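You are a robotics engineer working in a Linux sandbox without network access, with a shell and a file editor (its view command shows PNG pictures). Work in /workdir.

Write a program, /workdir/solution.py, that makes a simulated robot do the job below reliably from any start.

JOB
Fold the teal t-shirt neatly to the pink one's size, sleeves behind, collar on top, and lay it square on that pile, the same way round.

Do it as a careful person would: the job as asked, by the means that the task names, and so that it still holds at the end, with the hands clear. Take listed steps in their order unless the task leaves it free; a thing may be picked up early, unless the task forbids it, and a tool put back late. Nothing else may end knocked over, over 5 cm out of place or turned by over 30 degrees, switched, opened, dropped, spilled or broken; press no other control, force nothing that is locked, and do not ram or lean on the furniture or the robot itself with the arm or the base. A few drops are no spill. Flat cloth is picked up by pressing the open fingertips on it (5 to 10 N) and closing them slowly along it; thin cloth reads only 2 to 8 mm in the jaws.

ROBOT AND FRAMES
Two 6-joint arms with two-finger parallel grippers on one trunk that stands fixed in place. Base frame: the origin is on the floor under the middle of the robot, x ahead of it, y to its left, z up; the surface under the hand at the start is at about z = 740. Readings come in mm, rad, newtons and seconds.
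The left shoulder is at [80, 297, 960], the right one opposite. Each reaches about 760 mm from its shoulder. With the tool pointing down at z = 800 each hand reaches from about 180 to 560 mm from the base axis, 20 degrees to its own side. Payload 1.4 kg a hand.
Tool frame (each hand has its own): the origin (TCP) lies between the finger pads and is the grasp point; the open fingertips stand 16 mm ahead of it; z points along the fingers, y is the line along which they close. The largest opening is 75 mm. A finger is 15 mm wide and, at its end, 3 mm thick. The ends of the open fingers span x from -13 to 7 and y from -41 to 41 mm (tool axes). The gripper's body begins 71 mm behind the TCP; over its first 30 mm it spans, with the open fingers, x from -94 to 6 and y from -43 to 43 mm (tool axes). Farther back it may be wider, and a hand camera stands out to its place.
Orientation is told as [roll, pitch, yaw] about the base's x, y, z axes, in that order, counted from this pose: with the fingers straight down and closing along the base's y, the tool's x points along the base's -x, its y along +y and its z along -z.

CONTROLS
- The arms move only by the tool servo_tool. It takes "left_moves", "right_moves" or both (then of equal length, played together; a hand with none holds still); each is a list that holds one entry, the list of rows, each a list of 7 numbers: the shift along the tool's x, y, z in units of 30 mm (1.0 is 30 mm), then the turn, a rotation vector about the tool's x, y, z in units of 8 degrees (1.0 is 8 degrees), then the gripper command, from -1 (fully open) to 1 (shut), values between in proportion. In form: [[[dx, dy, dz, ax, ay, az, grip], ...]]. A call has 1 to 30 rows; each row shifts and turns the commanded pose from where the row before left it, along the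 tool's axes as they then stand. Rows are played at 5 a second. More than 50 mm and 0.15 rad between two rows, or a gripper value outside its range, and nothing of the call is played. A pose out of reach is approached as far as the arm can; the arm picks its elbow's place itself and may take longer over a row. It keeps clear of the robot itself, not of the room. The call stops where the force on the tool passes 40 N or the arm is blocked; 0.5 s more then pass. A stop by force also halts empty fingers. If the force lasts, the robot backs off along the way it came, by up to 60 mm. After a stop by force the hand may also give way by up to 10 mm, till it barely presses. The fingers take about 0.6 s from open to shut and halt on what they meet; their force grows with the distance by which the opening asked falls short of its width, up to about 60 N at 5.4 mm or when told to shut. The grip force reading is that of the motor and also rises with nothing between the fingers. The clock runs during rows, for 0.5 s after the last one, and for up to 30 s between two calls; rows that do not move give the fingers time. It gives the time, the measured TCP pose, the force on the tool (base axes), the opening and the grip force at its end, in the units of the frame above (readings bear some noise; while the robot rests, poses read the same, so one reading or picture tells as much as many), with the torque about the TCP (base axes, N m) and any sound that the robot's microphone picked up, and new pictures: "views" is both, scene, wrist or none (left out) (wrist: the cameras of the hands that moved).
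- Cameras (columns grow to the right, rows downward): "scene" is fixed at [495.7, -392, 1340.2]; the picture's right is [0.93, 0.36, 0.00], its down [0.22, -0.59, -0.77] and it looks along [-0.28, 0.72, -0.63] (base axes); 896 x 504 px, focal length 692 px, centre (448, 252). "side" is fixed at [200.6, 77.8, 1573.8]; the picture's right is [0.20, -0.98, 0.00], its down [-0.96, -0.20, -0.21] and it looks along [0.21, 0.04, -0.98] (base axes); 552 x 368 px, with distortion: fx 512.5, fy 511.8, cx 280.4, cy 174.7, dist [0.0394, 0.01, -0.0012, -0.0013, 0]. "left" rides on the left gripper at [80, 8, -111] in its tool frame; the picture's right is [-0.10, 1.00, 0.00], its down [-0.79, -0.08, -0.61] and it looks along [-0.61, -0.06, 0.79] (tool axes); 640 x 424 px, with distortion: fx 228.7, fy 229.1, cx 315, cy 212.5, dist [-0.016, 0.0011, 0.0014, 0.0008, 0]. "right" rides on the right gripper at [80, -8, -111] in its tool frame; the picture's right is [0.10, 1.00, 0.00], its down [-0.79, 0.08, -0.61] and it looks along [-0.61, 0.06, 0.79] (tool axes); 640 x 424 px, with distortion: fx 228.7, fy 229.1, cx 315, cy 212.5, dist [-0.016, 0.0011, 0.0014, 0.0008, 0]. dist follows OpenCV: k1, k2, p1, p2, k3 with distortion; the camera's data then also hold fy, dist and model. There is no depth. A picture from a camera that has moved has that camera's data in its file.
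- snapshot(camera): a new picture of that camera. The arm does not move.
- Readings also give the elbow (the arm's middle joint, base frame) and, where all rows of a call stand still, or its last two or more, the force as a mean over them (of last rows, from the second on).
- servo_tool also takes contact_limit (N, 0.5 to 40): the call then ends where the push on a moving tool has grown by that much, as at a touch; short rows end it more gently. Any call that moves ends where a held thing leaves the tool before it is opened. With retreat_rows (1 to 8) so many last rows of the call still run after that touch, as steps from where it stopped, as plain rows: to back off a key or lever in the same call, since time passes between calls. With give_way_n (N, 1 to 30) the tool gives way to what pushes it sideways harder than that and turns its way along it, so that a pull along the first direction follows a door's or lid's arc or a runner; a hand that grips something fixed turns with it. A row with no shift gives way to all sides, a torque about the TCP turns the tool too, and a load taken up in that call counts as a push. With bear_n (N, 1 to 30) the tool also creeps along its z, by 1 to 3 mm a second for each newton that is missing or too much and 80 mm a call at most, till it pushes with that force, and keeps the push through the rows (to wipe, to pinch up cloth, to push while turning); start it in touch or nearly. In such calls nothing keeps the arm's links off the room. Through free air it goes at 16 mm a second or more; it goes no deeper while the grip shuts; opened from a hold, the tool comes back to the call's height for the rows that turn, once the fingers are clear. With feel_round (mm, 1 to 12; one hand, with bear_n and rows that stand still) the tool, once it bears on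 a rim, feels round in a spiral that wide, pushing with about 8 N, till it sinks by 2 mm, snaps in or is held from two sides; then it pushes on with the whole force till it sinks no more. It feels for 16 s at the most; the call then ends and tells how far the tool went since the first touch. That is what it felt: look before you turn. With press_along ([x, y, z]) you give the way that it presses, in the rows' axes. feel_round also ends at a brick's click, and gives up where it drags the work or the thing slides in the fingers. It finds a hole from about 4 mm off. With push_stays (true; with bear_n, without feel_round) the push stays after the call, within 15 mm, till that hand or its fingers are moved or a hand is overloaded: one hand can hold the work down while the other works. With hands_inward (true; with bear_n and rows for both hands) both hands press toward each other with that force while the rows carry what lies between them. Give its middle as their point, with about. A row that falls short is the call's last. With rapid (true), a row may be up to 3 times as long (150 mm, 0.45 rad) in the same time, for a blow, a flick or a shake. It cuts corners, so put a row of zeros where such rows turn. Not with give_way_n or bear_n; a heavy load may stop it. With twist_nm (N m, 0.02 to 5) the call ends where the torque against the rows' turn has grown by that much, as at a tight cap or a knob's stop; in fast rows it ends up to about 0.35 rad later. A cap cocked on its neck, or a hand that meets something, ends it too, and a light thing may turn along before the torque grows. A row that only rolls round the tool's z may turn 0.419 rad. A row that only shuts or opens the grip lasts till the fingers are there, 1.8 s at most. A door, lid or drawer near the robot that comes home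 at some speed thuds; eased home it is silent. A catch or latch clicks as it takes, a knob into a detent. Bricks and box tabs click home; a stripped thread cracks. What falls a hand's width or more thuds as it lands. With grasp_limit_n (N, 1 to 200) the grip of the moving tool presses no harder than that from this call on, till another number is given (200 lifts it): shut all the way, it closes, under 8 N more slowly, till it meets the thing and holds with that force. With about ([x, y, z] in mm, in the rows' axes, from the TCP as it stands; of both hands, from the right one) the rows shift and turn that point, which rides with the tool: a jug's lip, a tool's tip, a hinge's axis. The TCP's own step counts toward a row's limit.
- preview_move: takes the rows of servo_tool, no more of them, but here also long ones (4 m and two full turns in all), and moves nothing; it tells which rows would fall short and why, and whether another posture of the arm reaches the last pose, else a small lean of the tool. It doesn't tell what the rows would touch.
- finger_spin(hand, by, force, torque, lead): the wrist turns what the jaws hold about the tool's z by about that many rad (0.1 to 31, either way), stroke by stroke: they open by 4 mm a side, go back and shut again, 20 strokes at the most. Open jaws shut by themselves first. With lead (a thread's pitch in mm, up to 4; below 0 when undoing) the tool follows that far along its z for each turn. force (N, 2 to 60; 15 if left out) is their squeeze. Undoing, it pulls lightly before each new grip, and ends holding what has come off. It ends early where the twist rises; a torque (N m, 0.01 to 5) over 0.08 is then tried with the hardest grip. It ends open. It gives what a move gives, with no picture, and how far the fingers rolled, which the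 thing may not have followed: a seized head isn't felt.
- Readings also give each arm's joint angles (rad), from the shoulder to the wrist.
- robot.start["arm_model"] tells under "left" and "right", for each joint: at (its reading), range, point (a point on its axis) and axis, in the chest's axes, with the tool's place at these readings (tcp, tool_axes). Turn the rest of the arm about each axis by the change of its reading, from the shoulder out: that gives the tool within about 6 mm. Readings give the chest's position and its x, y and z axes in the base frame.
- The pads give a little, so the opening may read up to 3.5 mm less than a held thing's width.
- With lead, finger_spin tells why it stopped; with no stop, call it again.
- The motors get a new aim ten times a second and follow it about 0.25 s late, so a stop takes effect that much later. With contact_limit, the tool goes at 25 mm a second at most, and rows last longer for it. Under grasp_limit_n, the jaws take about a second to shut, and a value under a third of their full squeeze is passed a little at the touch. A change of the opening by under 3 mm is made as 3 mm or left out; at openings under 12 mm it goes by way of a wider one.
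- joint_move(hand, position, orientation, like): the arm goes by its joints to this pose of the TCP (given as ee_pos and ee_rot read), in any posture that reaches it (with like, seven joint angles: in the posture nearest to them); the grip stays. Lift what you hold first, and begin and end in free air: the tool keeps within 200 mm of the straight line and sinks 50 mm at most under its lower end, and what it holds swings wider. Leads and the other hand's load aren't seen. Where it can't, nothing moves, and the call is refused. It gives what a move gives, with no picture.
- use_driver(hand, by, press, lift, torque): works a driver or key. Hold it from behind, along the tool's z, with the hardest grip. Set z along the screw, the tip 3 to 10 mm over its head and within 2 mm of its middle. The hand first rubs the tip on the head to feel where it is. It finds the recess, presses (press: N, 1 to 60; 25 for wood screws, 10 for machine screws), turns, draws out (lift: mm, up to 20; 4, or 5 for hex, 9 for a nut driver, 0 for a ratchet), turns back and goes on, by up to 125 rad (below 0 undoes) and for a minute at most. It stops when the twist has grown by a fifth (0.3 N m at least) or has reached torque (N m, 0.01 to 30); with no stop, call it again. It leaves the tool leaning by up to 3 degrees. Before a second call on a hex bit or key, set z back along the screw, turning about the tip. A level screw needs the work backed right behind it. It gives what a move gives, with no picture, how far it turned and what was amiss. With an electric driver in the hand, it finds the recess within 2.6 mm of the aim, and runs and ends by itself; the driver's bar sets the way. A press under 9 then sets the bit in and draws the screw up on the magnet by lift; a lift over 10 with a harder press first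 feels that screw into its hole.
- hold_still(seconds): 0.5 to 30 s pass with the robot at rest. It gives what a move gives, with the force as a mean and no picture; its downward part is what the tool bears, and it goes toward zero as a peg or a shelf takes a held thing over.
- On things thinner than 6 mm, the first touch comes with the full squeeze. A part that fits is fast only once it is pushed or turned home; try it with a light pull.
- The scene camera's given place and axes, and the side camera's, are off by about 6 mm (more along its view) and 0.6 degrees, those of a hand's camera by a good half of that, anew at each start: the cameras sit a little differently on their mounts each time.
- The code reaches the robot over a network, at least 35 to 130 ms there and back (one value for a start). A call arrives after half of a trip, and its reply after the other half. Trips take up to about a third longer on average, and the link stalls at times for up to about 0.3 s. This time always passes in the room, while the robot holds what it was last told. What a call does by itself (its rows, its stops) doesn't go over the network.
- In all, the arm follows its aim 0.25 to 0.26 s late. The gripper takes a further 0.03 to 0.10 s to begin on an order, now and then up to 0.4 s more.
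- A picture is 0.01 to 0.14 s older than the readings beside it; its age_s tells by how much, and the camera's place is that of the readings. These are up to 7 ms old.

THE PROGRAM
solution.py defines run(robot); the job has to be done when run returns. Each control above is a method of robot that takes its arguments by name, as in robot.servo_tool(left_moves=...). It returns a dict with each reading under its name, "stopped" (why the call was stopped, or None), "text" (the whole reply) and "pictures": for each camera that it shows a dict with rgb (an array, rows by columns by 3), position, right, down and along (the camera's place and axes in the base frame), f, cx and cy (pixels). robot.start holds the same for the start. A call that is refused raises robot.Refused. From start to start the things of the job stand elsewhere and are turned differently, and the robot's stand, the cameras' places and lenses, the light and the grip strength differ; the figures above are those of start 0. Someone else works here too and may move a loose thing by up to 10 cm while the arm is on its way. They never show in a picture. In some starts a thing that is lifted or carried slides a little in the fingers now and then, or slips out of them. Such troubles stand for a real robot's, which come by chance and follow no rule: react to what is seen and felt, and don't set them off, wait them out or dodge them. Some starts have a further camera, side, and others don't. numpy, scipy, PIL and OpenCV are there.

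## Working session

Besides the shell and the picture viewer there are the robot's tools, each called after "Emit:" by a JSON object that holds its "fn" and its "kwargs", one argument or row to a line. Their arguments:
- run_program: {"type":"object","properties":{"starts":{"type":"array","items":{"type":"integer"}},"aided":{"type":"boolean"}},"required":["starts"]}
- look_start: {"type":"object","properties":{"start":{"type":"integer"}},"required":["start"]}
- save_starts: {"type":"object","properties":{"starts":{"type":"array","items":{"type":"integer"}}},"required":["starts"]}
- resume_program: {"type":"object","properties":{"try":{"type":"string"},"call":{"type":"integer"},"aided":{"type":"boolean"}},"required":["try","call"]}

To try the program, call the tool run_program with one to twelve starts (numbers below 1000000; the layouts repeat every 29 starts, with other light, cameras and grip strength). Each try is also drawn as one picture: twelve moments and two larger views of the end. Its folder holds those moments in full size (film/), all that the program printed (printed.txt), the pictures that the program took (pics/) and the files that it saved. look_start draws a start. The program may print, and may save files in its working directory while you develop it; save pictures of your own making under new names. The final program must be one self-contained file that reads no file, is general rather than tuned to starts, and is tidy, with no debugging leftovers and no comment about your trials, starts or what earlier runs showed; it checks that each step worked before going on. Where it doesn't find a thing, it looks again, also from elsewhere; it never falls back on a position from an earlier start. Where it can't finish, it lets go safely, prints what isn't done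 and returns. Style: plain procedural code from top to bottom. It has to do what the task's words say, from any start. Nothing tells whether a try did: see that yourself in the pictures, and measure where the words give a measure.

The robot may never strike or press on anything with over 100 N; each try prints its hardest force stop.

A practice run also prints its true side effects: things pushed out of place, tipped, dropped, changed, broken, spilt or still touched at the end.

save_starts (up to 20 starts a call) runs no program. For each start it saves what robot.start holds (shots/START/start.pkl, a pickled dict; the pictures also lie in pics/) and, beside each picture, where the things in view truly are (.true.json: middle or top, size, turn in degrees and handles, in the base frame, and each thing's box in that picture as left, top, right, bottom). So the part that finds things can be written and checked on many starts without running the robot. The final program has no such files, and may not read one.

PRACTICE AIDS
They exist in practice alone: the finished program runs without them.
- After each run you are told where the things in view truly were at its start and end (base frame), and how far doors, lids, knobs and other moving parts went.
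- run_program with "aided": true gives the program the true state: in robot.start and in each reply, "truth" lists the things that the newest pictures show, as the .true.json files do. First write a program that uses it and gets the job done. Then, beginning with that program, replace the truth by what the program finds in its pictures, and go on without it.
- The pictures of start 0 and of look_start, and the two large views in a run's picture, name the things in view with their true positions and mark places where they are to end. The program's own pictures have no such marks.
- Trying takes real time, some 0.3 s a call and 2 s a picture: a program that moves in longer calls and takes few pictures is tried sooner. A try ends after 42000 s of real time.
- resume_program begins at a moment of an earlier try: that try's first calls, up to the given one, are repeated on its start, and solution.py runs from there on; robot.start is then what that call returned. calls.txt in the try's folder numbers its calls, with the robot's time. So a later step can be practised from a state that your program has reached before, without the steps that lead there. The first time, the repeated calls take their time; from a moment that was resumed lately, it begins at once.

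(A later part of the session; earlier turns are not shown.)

View /tmp/top.png

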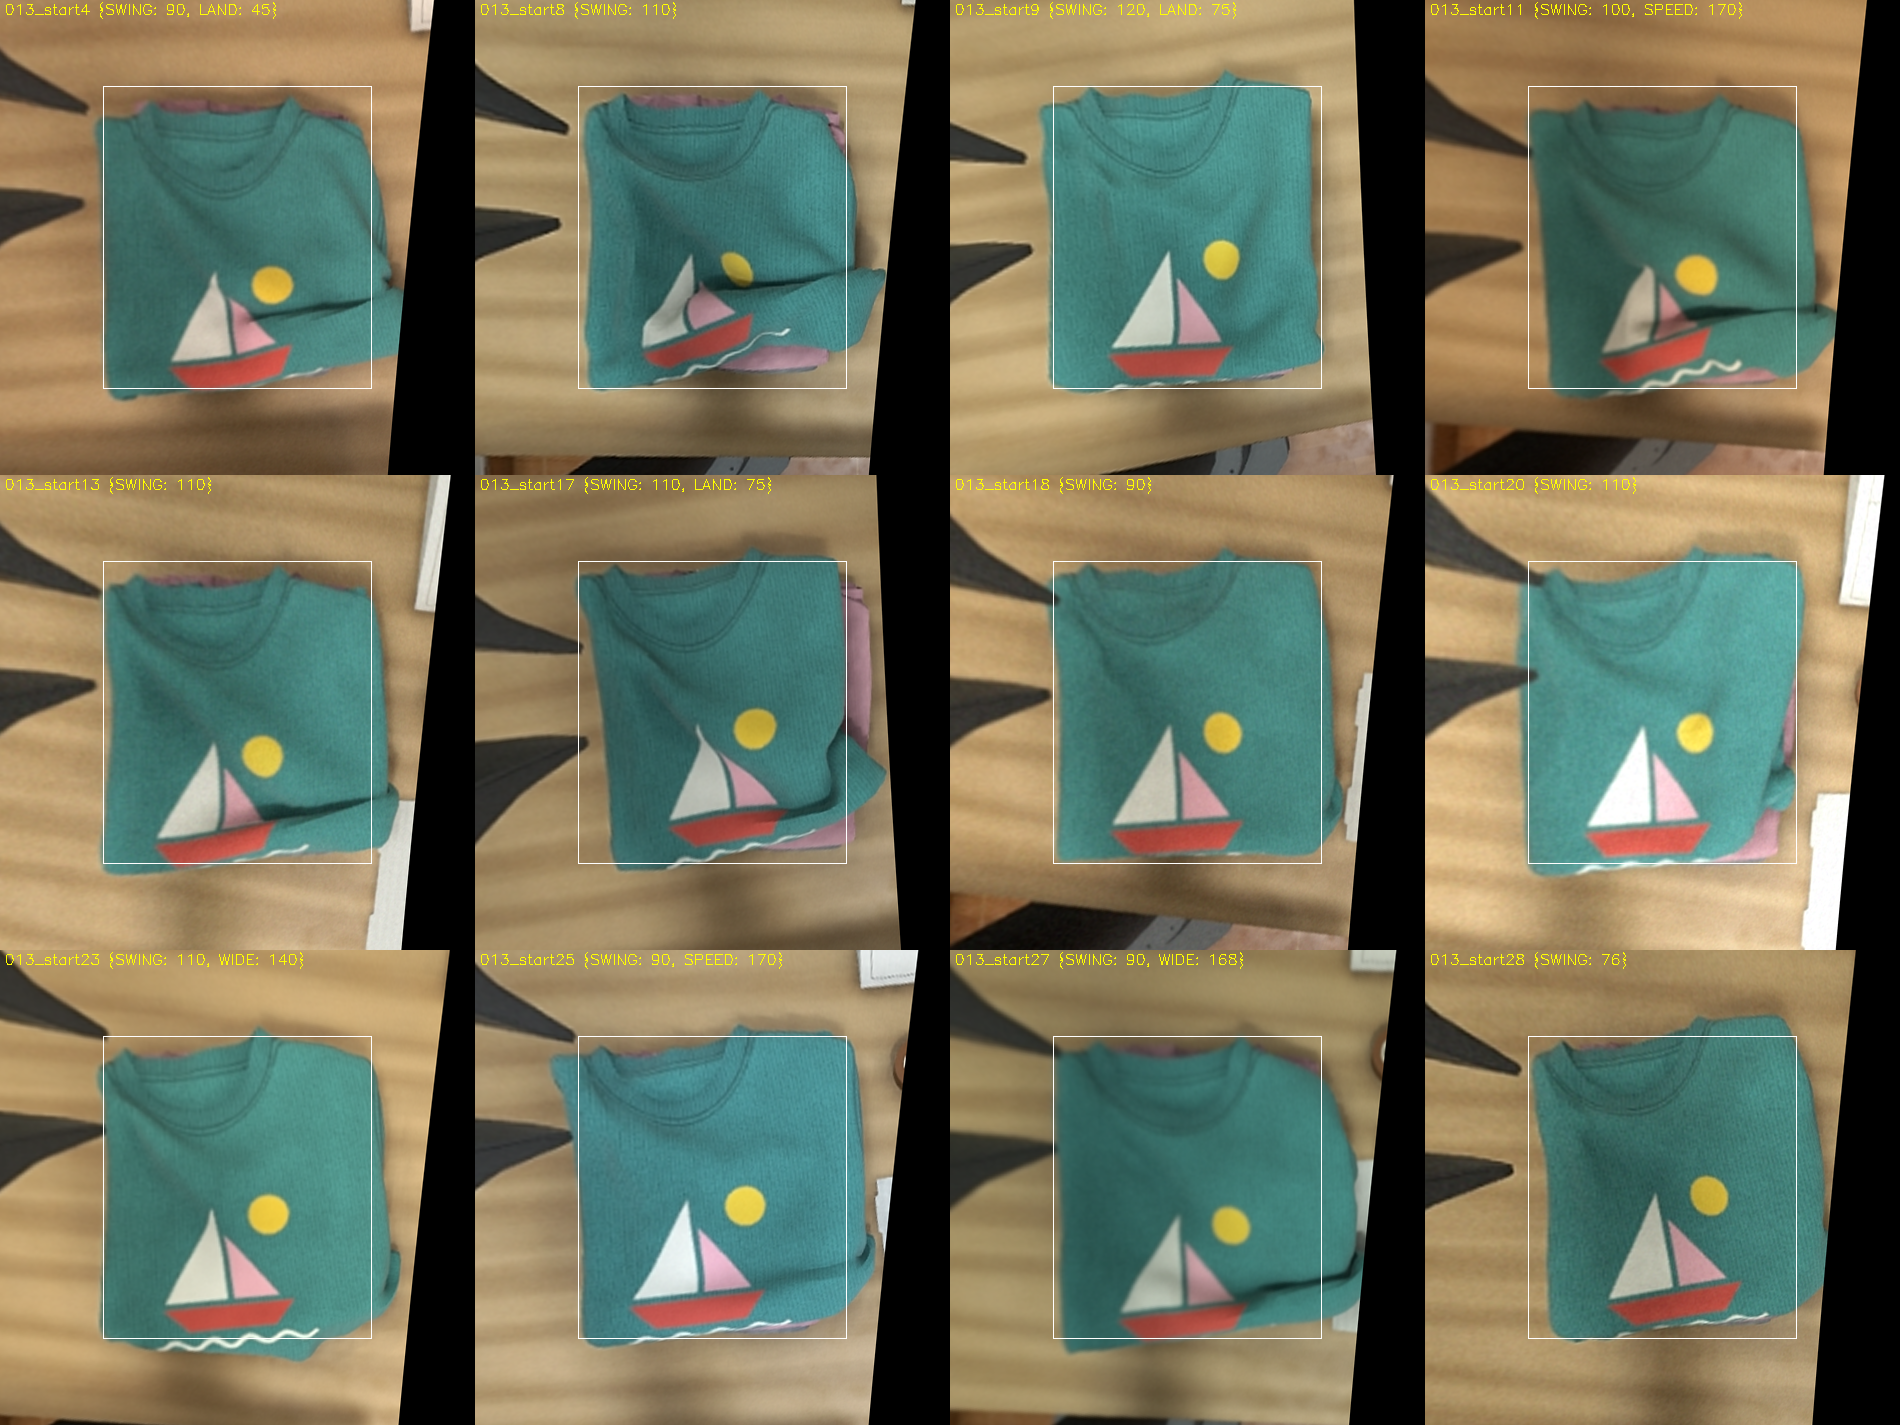

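View /tmp/beside.png

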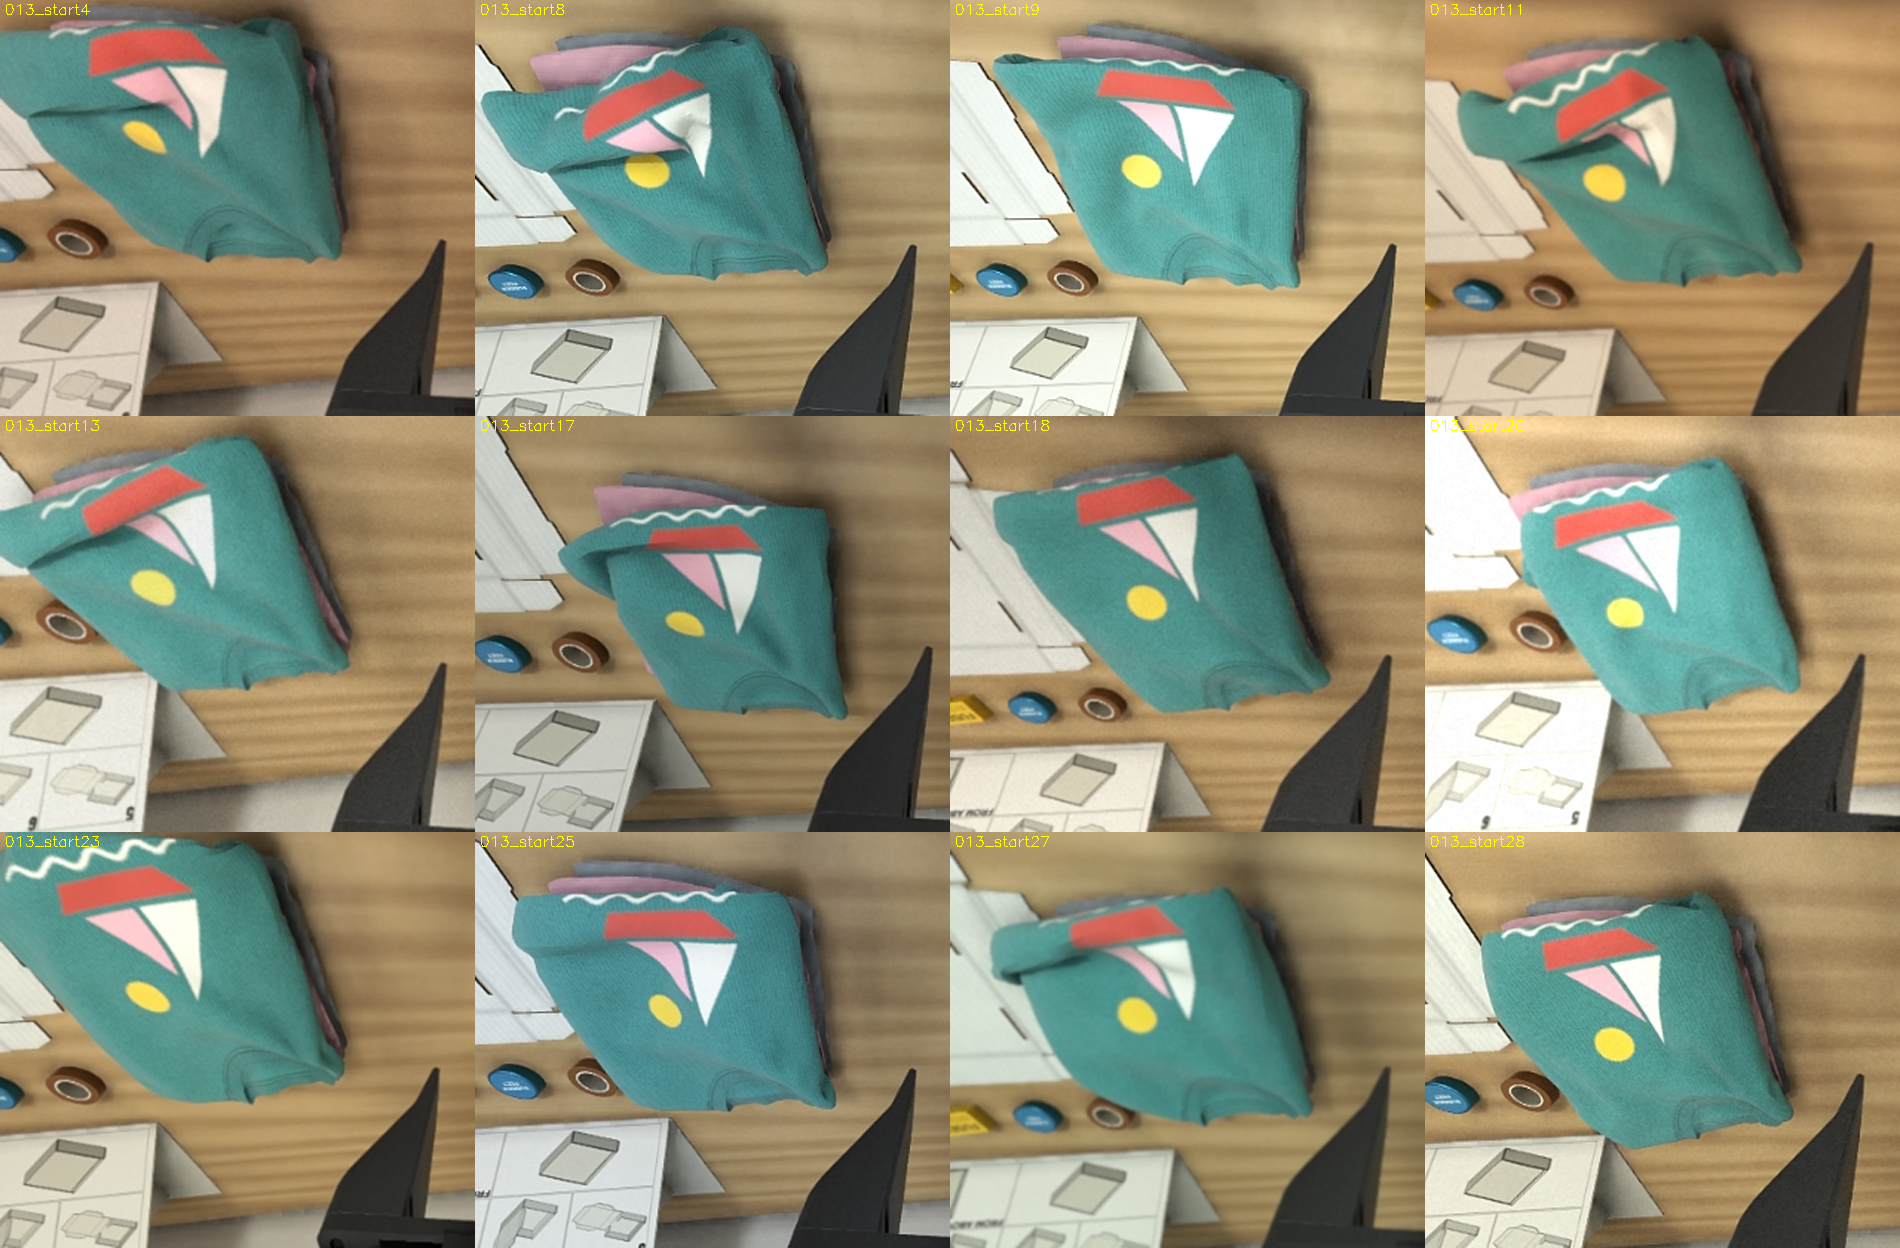

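View /tmp/left.png

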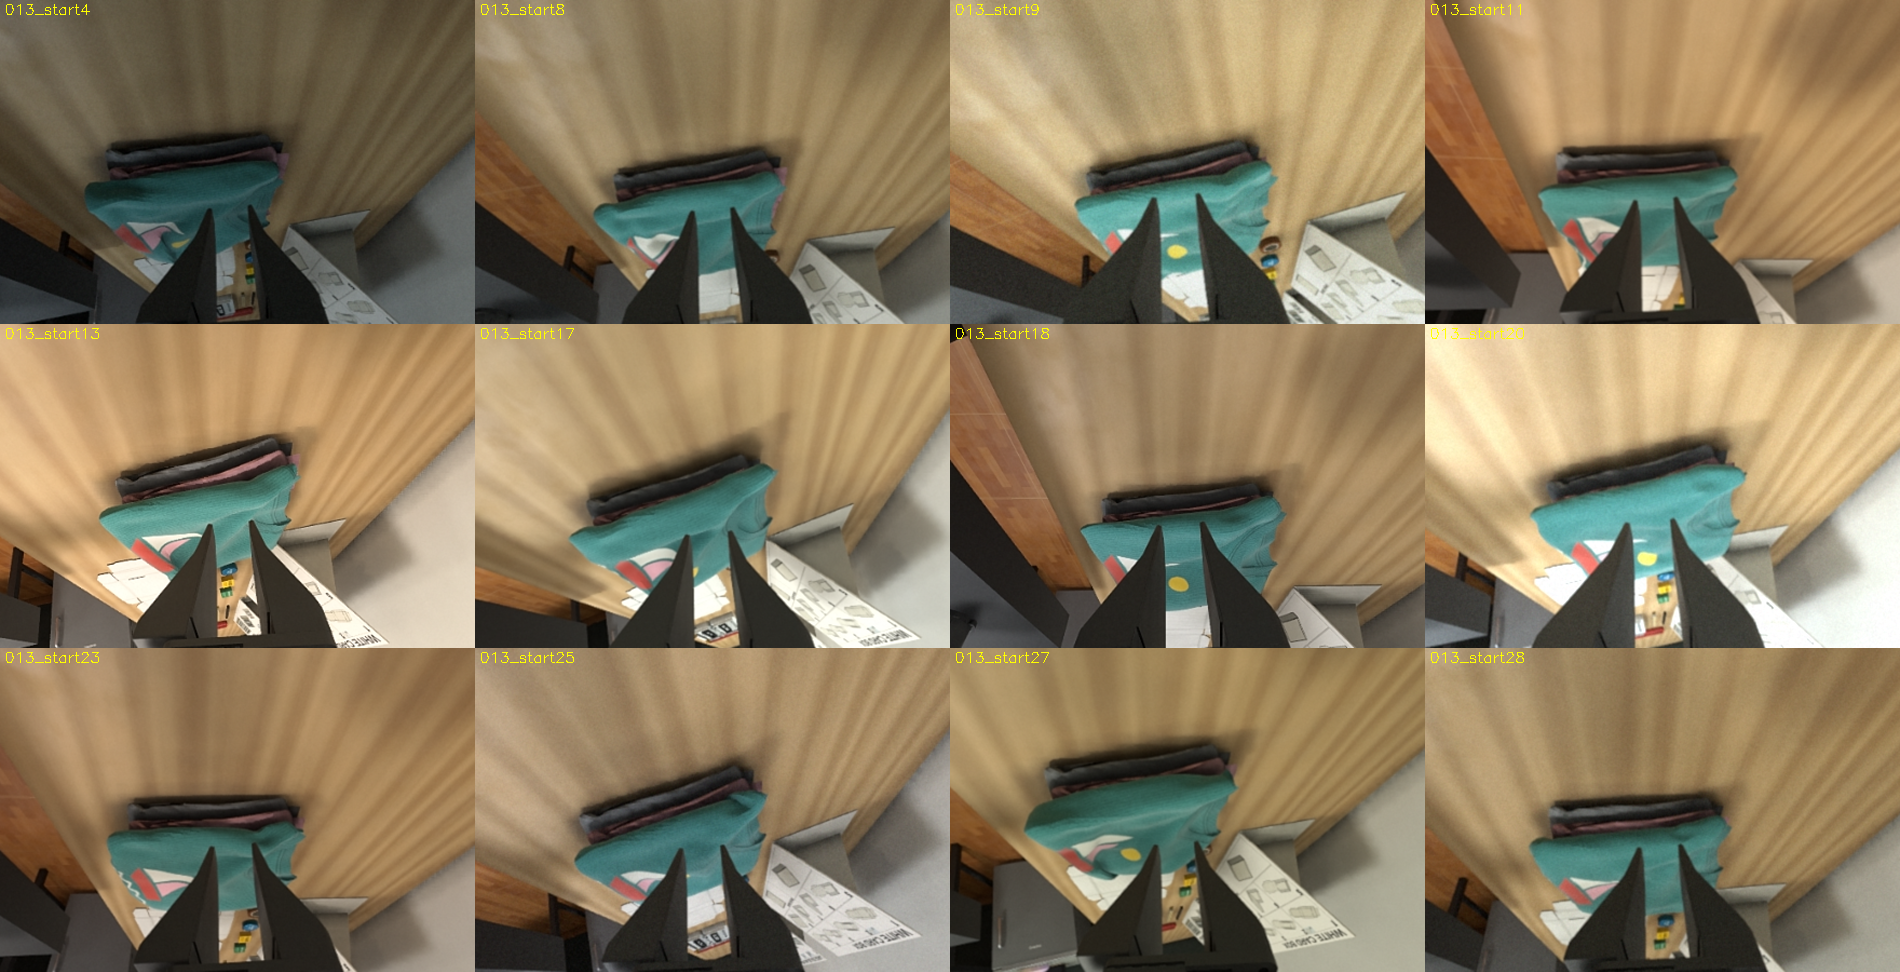

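```bash
cd /workdir; cat runs/013_start8/log.txt | cut -c1-220; ls runs/013_start8/pics/*.png | xargs -n1 basename | tr '\n' ' '
```

```text
VAR {'SWING': 110}
  1 calibrate/overview         t=1.6 l [ 302.4  150.3 1000.8] [ -1.  -1. -12.] F [-4.  3. -3.] w 22.6 0.0 
  1 calibrate/overview         t=1.6 r [ 280.  -100.3  999.2] [ 4. -1.  8.] F [-1. -0. -2.] w 22.6 0.0 
    search calibrate/search_shirt [260.1 209.7  -0.6] lean [-2.1 -2.8  6.3] met 1.00
    search calibrate/search_shirt [235.  206.2   1.7] lean [-2.7 -0.9 -0.7] met 1.00
    match calibrate frame [244.8 212.6  -0.7] moved [-2.8  4.6 -1.3] lean [ 0.7 -0.   0.4] met 0.99 955
    match calibrate frame [257.6 208.6  -0.4] moved [10.   0.6 -1. ] lean [ 0.3 -0.5  1.3] met 0.79 547
  = calibrate [249.3 211.3  -0.6] {'left': {'shift': array([-10.2,  -3.8]), 'height': np.float64(6.314104592812629), 'turn': array([-3.4, -0.5, -0. ])}, 'right': {'shift': array([3.8, 1.5]), 'height': np.float64(-0.73921
  6 spot_pile/overview         t=4.9 r [ 279.7 -100.6 1000.5] [ 6. -0. 10.] F [1. 1. 1.] w 22.6 0.1 
  8 find_pile/beside_pile      t=6.4 r [ 331.8  -50.3 1008.2] [10. -2. -1.] F [-1.  1. -1.] w 22.6 0.2 
    measure find_pile/measure [ 404.2 -268.    -0.4] len 236 [198. 202. 204. 206. 208. 208. 210. 212. 212.]
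  = find_pile {'frame': array([ 404.2, -268. ,   -0.4]), 'length': np.float64(236.3756076250906), 'width': np.float64(212.03835430439614)}  
 10 take_middle                t=9.8 l [503.3 362.8 872.5] [ -3.   1. -81.] F [-2. -0. -0.] w 22.6 0.1 
 10 take_middle                t=9.8 r [495.2  55.2 866.8] [ -3. -25.  73.] F [ 0. -0.  1.] w 22.6 0.0 
    match take_middle frame [239.  190.6  -0.5] moved [-10.3 -20.7   0.1] lean [-0.3  0.1 -0.8] met 1.00 978
    match take_middle frame [250.8 212.8  -0.6] moved [ 1.5  1.6 -0.1] lean [ 0.1  0.4 -5.3] met 1.00 951
  grips {'left': array([490.4, 343.3, -80.5,   0. ]), 'right': array([499.1,  55. ,  69.4,  18. ])}
 14 take_middle/pinch          t=12.2 l [491.2 345.3 781.4] [ -3.   1. -81.] F [-0.  0.  1.] w 42.6 0.0 
 14 take_middle/pinch          t=12.2 r [497.7  56.6 783.2] [  1. -21.  72.] F [-6. -4.  1.] w 42.6 0.2 
    stirred [1, 0, 0]
 16 take_middle/pinch          t=13.7 l [489.  343.9 758.3] [ -3.   1. -81.] F [0. 0. 1.] w 42.6 0.1 
 16 take_middle/pinch          t=13.7 r [499.1  52.2 755.9] [  1. -20.  72.] F [-6. -4.  1.] w 42.6 0.1 
 17 take_middle/pinch/bear     t=15.9 l [489.1 343.2 741. ] [ -3.   1. -80.] F [0. 0. 2.] w 42.3 0.1 
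 18 take_middle/pinch/bear     t=18.3 r [499.2  51.8 747.5] [  1. -21.  72.] F [1. 2. 5.] w 42.6 0.1 
 19 take_middle/pinch/bear     t=22.4 l [492.2 345.7 740.3] [ -2.   2. -80.] F [-3. -0.  8.] w 3.2 56.3 
 20 take_middle/pinch/bear     t=25.7 r [500.6  54.9 747.6] [ -1. -25.  73.] F [2. 1. 6.] w 3.2 55.8 
 21 take_middle/pinch/set_fingers t=26.8 l [492.3 344.9 740.3] [ -2.   2. -80.] F [-1. -0.  8.] w 3.2 56.6 
 21 take_middle/pinch/set_fingers t=26.8 r [500.6  54.9 747.6] [ -1. -25.  73.] F [0. 2. 6.] w 3.2 56.9 
 22 take_middle/pinch/shift    t=28.4 l [488.2 340.4 765.9] [ -4.   0. -81.] F [ 5. -1. -2.] w 3.2 56.1 
 22 take_middle/pinch/shift    t=28.4 r [487.6  46.3 765.9] [  3. -17.  71.] F [-2. -2.  0.] w 3.2 55.7 
 23 halve                      t=32.4 l [ 548.   178.  1018.9] [ 21. -14. -84.] F [-6.  2. -5.] w 3.2 55.7 
 23 halve                      t=32.4 r [ 554.2 -125.8 1030.9] [-18. -20.  77.] F [-2.  0.  0.] w 2.9 56.0 
   TRUE [[513, 189, 794], [527, -145, 791], [519, -162, 874], [553, 204, 865]] [561.0, 37.0, 807.0] 1043.0 wall 598
 24 halve                      t=36.8 l [305.9 177.2 758. ] [ -0.  -5. -79.] F [-2. -1.  1.] w 3.2 55.7 
 24 halve                      t=36.8 r [ 292.2 -134.3  760.7] [ 1. -9. 72.] F [1. 1. 0.] w 2.9 56.2 
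   TRUE [[511, 189, 742], [498, -159, 742], [400, -146, 783], [418, 219, 741]] [511.0, 14.0, 748.0] 783.0 wall 723
 25 halve/let_go/set_fingers   t=38.5 l [304.9 179.8 757.3] [  0.  -4. -79.] F [ 0. -0.  1.] w 22.0 0.0 
 25 halve/let_go/set_fingers   t=38.5 r [ 286.9 -142.4  759.1] [ 1. -7. 72.] F [0. 0. 0.] w 22.0 0.1 
 26 halve/let_go/shift         t=40.1 l [285.3 184.5 825.1] [ -3.  -0. -79.] F [ 1. -0. -1.] w 22.0 0.1 
 26 halve/let_go/shift         t=40.1 r [ 268.3 -144.8  823.8] [ 3. -6. 72.] F [-2. -2. -1.] w 22.0 0.1 
   TRUE [[513, 193, 742], [493, -156, 742], [399, -144, 780], [415, 222, 741]] [512.0, 18.0, 747.0] 780.0 wall 800
 27 take_side                  t=42.8 l [285.3 130.  998.9] [ -0.  -4. -20.] F [2. 0. 0.] w 22.0 0.1 
 27 take_side                  t=42.8 r [ 330.6 -219.1  982.9] [ 3. -2. 23.] F [-2.  0. -2.] w 22.0 0.1 
    match take_side frame [284.7  31.2  -3.2] moved [-5.3  7.3 -3.2] lean [-0.  -0.1  0.2] met 0.49 527
  grips {'left': array([315.4, 133.7, -11.2,   8. ])}
 30 take_side/pinch            t=45.4 l [318.1 132.1 785.1] [  1.  -5. -11.] F [-1.  0.  2.] w 42.0 0.0 
    stirred [0, 0, 0]
 32 take_side/pinch            t=46.9 l [314.3 134.3 757.3] [  2.  -5. -11.] F [ 1. -0.  2.] w 42.0 0.1 
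 33 take_side/pinch/bear       t=49.2 l [313.9 135.4 743.8] [  2.  -5. -11.] F [0. 1. 6.] w 42.0 0.1 
 34 take_side/pinch/bear       t=53.4 l [315.3 132.9 743.2] [  1.  -7. -11.] F [ 1. -0.  8.] w 4.6 55.7 
 35 take_side/pinch/set_fingers t=54.5 l [315.3 133.  743.1] [  1.  -7. -11.] F [ 1. -0. 10.] w 4.6 56.1 
   TRUE [[505, 200, 742], [484, -150, 742], [394, -140, 777], [398, 215, 741]] [510.0, 24.0, 747.0] 780.0 wall 1058
 36 take_side/pinch/shift      t=56.0 l [306.8 139.7 778.4] [  3.  -3. -11.] F [ 0. -0. -2.] w 4.6 55.9 
 37 take_side                  t=58.4 l [315.7 134.1 775.9] [-54.  -3.  -1.] F [-2. -0.  1.] w 4.3 56.4 
 38 take_side                  t=61.3 r [479.4 110.7 849.9] [  3. -28.  23.] F [-6. -7. -0.] w 22.0 0.0 
    match take_side frame [263.7  63.3  -5.8] moved [-21.   32.1  -2.6] lean [ 0.  -0.   0.3] met 0.37 481
  grips {'right': array([479.2, 124.6,  21.8,  25. ])}
 41 take_side/pinch            t=63.0 r [482.5 126.1 782.6] [  3. -26.  23.] F [ 2.  2. -0.] w 42.0 0.0 
    stirred [2, 0, 0]
 43 take_side/pinch            t=64.7 r [478.2 123.7 755.2] [  2. -24.  24.] F [-6. -8.  2.] w 42.0 0.0 
 44 take_side/pinch/bear       t=67.3 r [478.9 123.4 751.1] [  2. -26.  24.] F [-4. -6.  5.] w 42.0 0.3 
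 45 take_side/pinch/bear       t=70.1 r [479.1 124.7 751.6] [  4. -30.  23.] F [1. 1. 8.] w 4.1 39.8 
 46 take_side/pinch/set_fingers t=71.2 r [479.2 124.3 751.5] [  4. -30.  23.] F [1. 0. 7.] w 4.1 39.5 
   TRUE [[488, 211, 742], [485, -120, 742], [395, -115, 777], [383, 218, 741]] [500.0, 58.0, 748.0] 794.0 wall 1554
 47 take_side/pinch/shift      t=72.7 r [462.4 110.3 768.4] [  0. -20.  25.] F [-3. -3. -0.] w 4.1 39.2 
 48 lay_on_pile                t=78.8 l [ 314.3 -199.5 1179.3] [-79.  -0.  14.] F [-2.  3. -2.] w 4.1 55.8 
 48 lay_on_pile                t=78.8 r [ 479.2 -206.8 1176.3] [ 24. -49.   9.] F [-1.  0. -2.] w 4.1 38.7 
   TRUE [[485, -184, 1093], [485, -204, 925], [372, -257, 858], [368, -176, 1029]] [496.0, -213.0, 1111.0] 1197.0 wall 1774
 50 lay_on_pile                t=82.5 l [ 313.1 -379.3  982.3] [-86.   3.  -0.] F [1. 2. 0.] w 4.1 55.8 
 50 lay_on_pile                t=82.5 r [ 482.8 -378.9  976. ] [ 22. -49.  10.] F [-1. -1.  2.] w 4.1 38.8 
   TRUE [[485, -355, 894], [477, -307, 788], [383, -288, 782], [370, -352, 828]] [498.0, -376.0, 910.0] 995.0 wall 1873
 52 lay_on_pile                t=86.2 l [ 305.5 -179.9  803. ] [-39.  -3.  -6.] F [ 1. -0.  1.] w 4.1 56.5 
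 52 lay_on_pile                t=86.2 r [ 482.  -178.5  800.3] [ 12. -13.  25.] F [-1. -2.  2.] w 3.8 38.4 
   TRUE [[493, -252, 783], [474, -301, 783], [383, -288, 782], [383, -325, 804]] [498.0, -241.0, 794.0] 838.0 wall 2000
 54 lay_on_pile/let_go/set_fingers t=87.6 l [ 305.2 -180.   803.2] [-39.  -3.  -7.] F [-0.  0. -0.] w 22.0 0.1 
 54 lay_on_pile/let_go/set_fingers t=87.6 r [ 486.3 -177.7  801.4] [ 12. -14.  25.] F [-0. -0.  0.] w 22.0 0.1 
 55 lay_on_pile/let_go/shift   t=89.3 l [ 301.4 -156.8  863.9] [-37.  -1.  -5.] F [ 0. -1. -0.] w 22.0 0.1 
 55 lay_on_pile/let_go/shift   t=89.3 r [ 489.3 -153.1  865. ] [ 12. -14.  25.] F [-0. -0. -1.] w 22.0 0.0 
 56 check_result               t=91.8 l [ 304.2  145.4 1006. ] [ -1.  -4. -12.] F [ 1. -1.  1.] w 22.0 0.0 
 57 check_result/beside_pile   t=93.9 r [ 335.8  -50.6 1007.9] [10. -3. -2.] F [4. 1. 1.] w 22.0 0.1 
 59                            t=97.4 r [ 398.1 -293.3 1039.8] [-10.  -4.  82.] F [2. 1. 2.] w 22.0 0.0 
 61                            t=101.1 r [ 230.9 -542.2 1001.1] [ 1. -3.  2.] F [-1.  1. -1.] w 22.0 0.0 
 61                            t=101.1 l [407.5 -71.4 900.9] [  3. -17. -91.] F [-7.  6. -2.] w 22.0 0.0 
 63                            t=104.8 l [303.5 297.4 997.7] [ 0. -1. -1.] F [ 1. -1.  0.] w 22.0 0.2 
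   TRUE [[493, -252, 783], [474, -301, 783], [383, -288, 782], [383, -325, 804]] [499.0, -248.0, 798.0] 836.0 wall 2098
   TRUE [[493, -252, 783], [474, -301, 783], [383, -288, 782], [383, -325, 804]] [499.0, -248.0, 798.0] 836.0 wall 2099
000_left.png 000_right.png 000_scene.png 000_side.png 002_left.png 003_right.png 004_scene.png 005_side.png 007_right.png 009_right.png 012_left.png 013_right.png 014_scene.png 016_scene.png 026_left.png 026_right.png 026_scene.png 027_left.png 027_right.png 027_scene.png 029_left.png 029_right.png 029_scene.png 031_left.png 032_scene.png 034_scene.png 039_left.png 039_scene.png 044_right.png 045_scene.png 047_scene.png 052_right.png 052_scene.png 054_left.png 054_right.png 054_scene.png 055_side.png 056_left.png 056_right.png 056_scene.png 057_side.png 058_left.png 058_right.png 058_scene.png 059_side.png 065_right.png 068_right.png 070_left.png 073_scene.png 074_side.png 
```

```bash
cd /workdir; cat dev/vis.py dev/mont.py | head -80; for s in 4 8 9 11 13 17 18 20 23 25 27 28; do echo -n "$s: "; ls runs/013_start$s/pics/*side.png 2>/dev/null | wc -l; done
```

```text
import numpy as np, cv2, json, pickle
from scipy.spatial.transform import Rotation as Rot
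def cam_axes(c): return np.array([c['right'], c['down'], c['along']], float)
def project(c, P):
    q = (np.asarray(P, float) - c['position']) @ cam_axes(c).T
    z = np.maximum(q[..., 2], 1e-3); x, y = q[..., 0] / z, q[..., 1] / z
    k1, k2, p1, p2, k3 = c.get('dist', np.zeros(5))
    r2 = np.minimum(x * x + y * y, 6); g = 1 + r2 * (k1 + r2 * (k2 + r2 * k3))
    u = x * g + 2 * p1 * x * y + p2 * (r2 + 2 * x * x); v = y * g + p1 * (r2 + 2 * y * y) + 2 * p2 * x * y
    return np.stack([c['cx'] + c['f'] * u, c['cy'] + c.get('fy', c['f']) * v], -1)
def rays(c, uv):
    K = np.array([[c['f'], 0, c['cx']], [0, c.get('fy', c['f']), c['cy']], [0, 0, 1.]])
    n = cv2.undistortPoints(np.asarray(uv, np.float64).reshape(-1, 1, 2), K, np.array(c.get('dist', np.zeros(5)), float)).reshape(-1, 2)
    return np.c_[n, np.ones(len(n))]
def to_plane(c, uv, z):
    d = rays(c, uv) @ cam_axes(c); p = np.array(c['position'])
    return p + d * ((z - p[2]) / d[:, 2:3])
def top(c, z=742, x=(100, 850), y=(-550, 600), s=2.0):
    X, Y = np.meshgrid(np.arange(x[1], x[0], -s), np.arange(y[1], y[0], -s), indexing='ij')
    uv = project(c, np.stack([X, Y, np.full_like(X, z)], -1)).astype(np.float32)
    return cv2.remap(c['rgb'], uv[..., 0], uv[..., 1], cv2.INTER_LINEAR)
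def load(path):
    c = json.load(open(path[:-4] + '.json')); c = {k: (np.array(v) if isinstance(v, list) else v) for k, v in c.items()}
    c['rgb'] = cv2.imread(path)[:, :, ::-1].copy(); return c
def start(s): return pickle.load(open(f'/workdir/shots/{s}/start.pkl', 'rb'))
def truth(s): return {t['name']: t for t in json.load(open(f'/workdir/shots/{s}/pics/000_right.true.json'))['things']}
HALF=[(0,0),(0,182),(296,182),(282,214),(383,279),(456,166),(484,80),(500,59),(489,40),(484,0)]
OUT=np.array(HALF+[(u,-v) for u,v in HALF[-2:0:-1]],float)
def tealness(rgb):
    f=rgb.astype(np.float32); r,g,b=f[...,0],f[...,1],f[...,2]
    return ((g+b)/2-r)/(f.sum(-1)/3+10)
def densify(P,step=3):
    out=[]
    for a,b in zip(P,np.roll(P,-1,0)):
        n=max(1,int(np.linalg.norm(b-a)/step)); out+= [a+(b-a)*k/n for k in range(n)]
    return np.array(out)
def true_outline(t):
    oc=np.array(t['own_corners']); o=(oc[0]+oc[1])/2; u=np.array(t['neck'])-o; u[2]=0; u/=np.linalg.norm(u); v=np.array([-u[1],u[0],0])
    D=densify(OUT,1); return o+D[:,:1]*u+D[:,1:]*v
def wood_edge(rgb):
    T=tealness(cv2.GaussianBlur(rgb,(0,0),0.8)); m=(T>0.1).astype(np.uint8)
    core=cv2.dilate((T>0.25).astype(np.uint8),np.ones((5,5))); m&=core
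    wood=cv2.dilate((T<-0.22).astype(np.uint8),np.ones((9,9)))
    pts=np.vstack([c[:,0] for c in cv2.findContours(m,cv2.RETR_EXTERNAL,cv2.CHAIN_APPROX_NONE)[0] if cv2.contourArea(c)>100])
    h,w=m.shape; ok=(wood[pts[:,1],pts[:,0]]>0)&(pts[:,0]>2)&(pts[:,1]>2)&(pts[:,0]<w-3)&(pts[:,1]<h-3)
    return pts[ok].astype(float)
import sys,cv2,numpy as np
# usage: mont.py out cols width files...
out,cols,w=sys.argv[1],int(sys.argv[2]),int(sys.argv[3])
ims=[]
for f in sys.argv[4:]:
    im=cv2.imread(f); h=int(w*0.66)
    s=min(w/im.shape[1],h/im.shape[0]); im=cv2.resize(im,None,fx=s,fy=s,interpolation=cv2.INTER_AREA)
    c=np.zeros((h,w,3),np.uint8); c[:im.shape[0],:im.shape[1]]=im[:h,:w]
    cv2.putText(c,f.split('/')[-1][:-4],(4,16),0,0.55,(0,255,255),1,cv2.LINE_AA); ims.append(c)
while len(ims)%cols: ims.append(ims[0]*0)
cv2.imwrite(out,np.vstack([np.hstack(ims[i:i+cols]) for i in range(0,len(ims),cols)]))
4: 6
8: 6
9: 6
11: 6
13: 6
17: 6
18: 6
20: 6
23: 6
25: 6
27: 6
28: 6
```

```bash
cd /workdir; P=runs/013_start8/pics; python3 dev/mont.py /tmp/m.png 3 620 $P/029_scene.png $P/031_left.png $P/039_scene.png $P/044_right.png $P/045_scene.png $P/052_scene.png $P/054_scene.png $P/055_side.png $P/054_left.png $P/054_right.png $P/056_scene.png $P/057_side.png $P/056_right.png $P/056_left.png $P/059_side.png
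```

```text
(no output)
```

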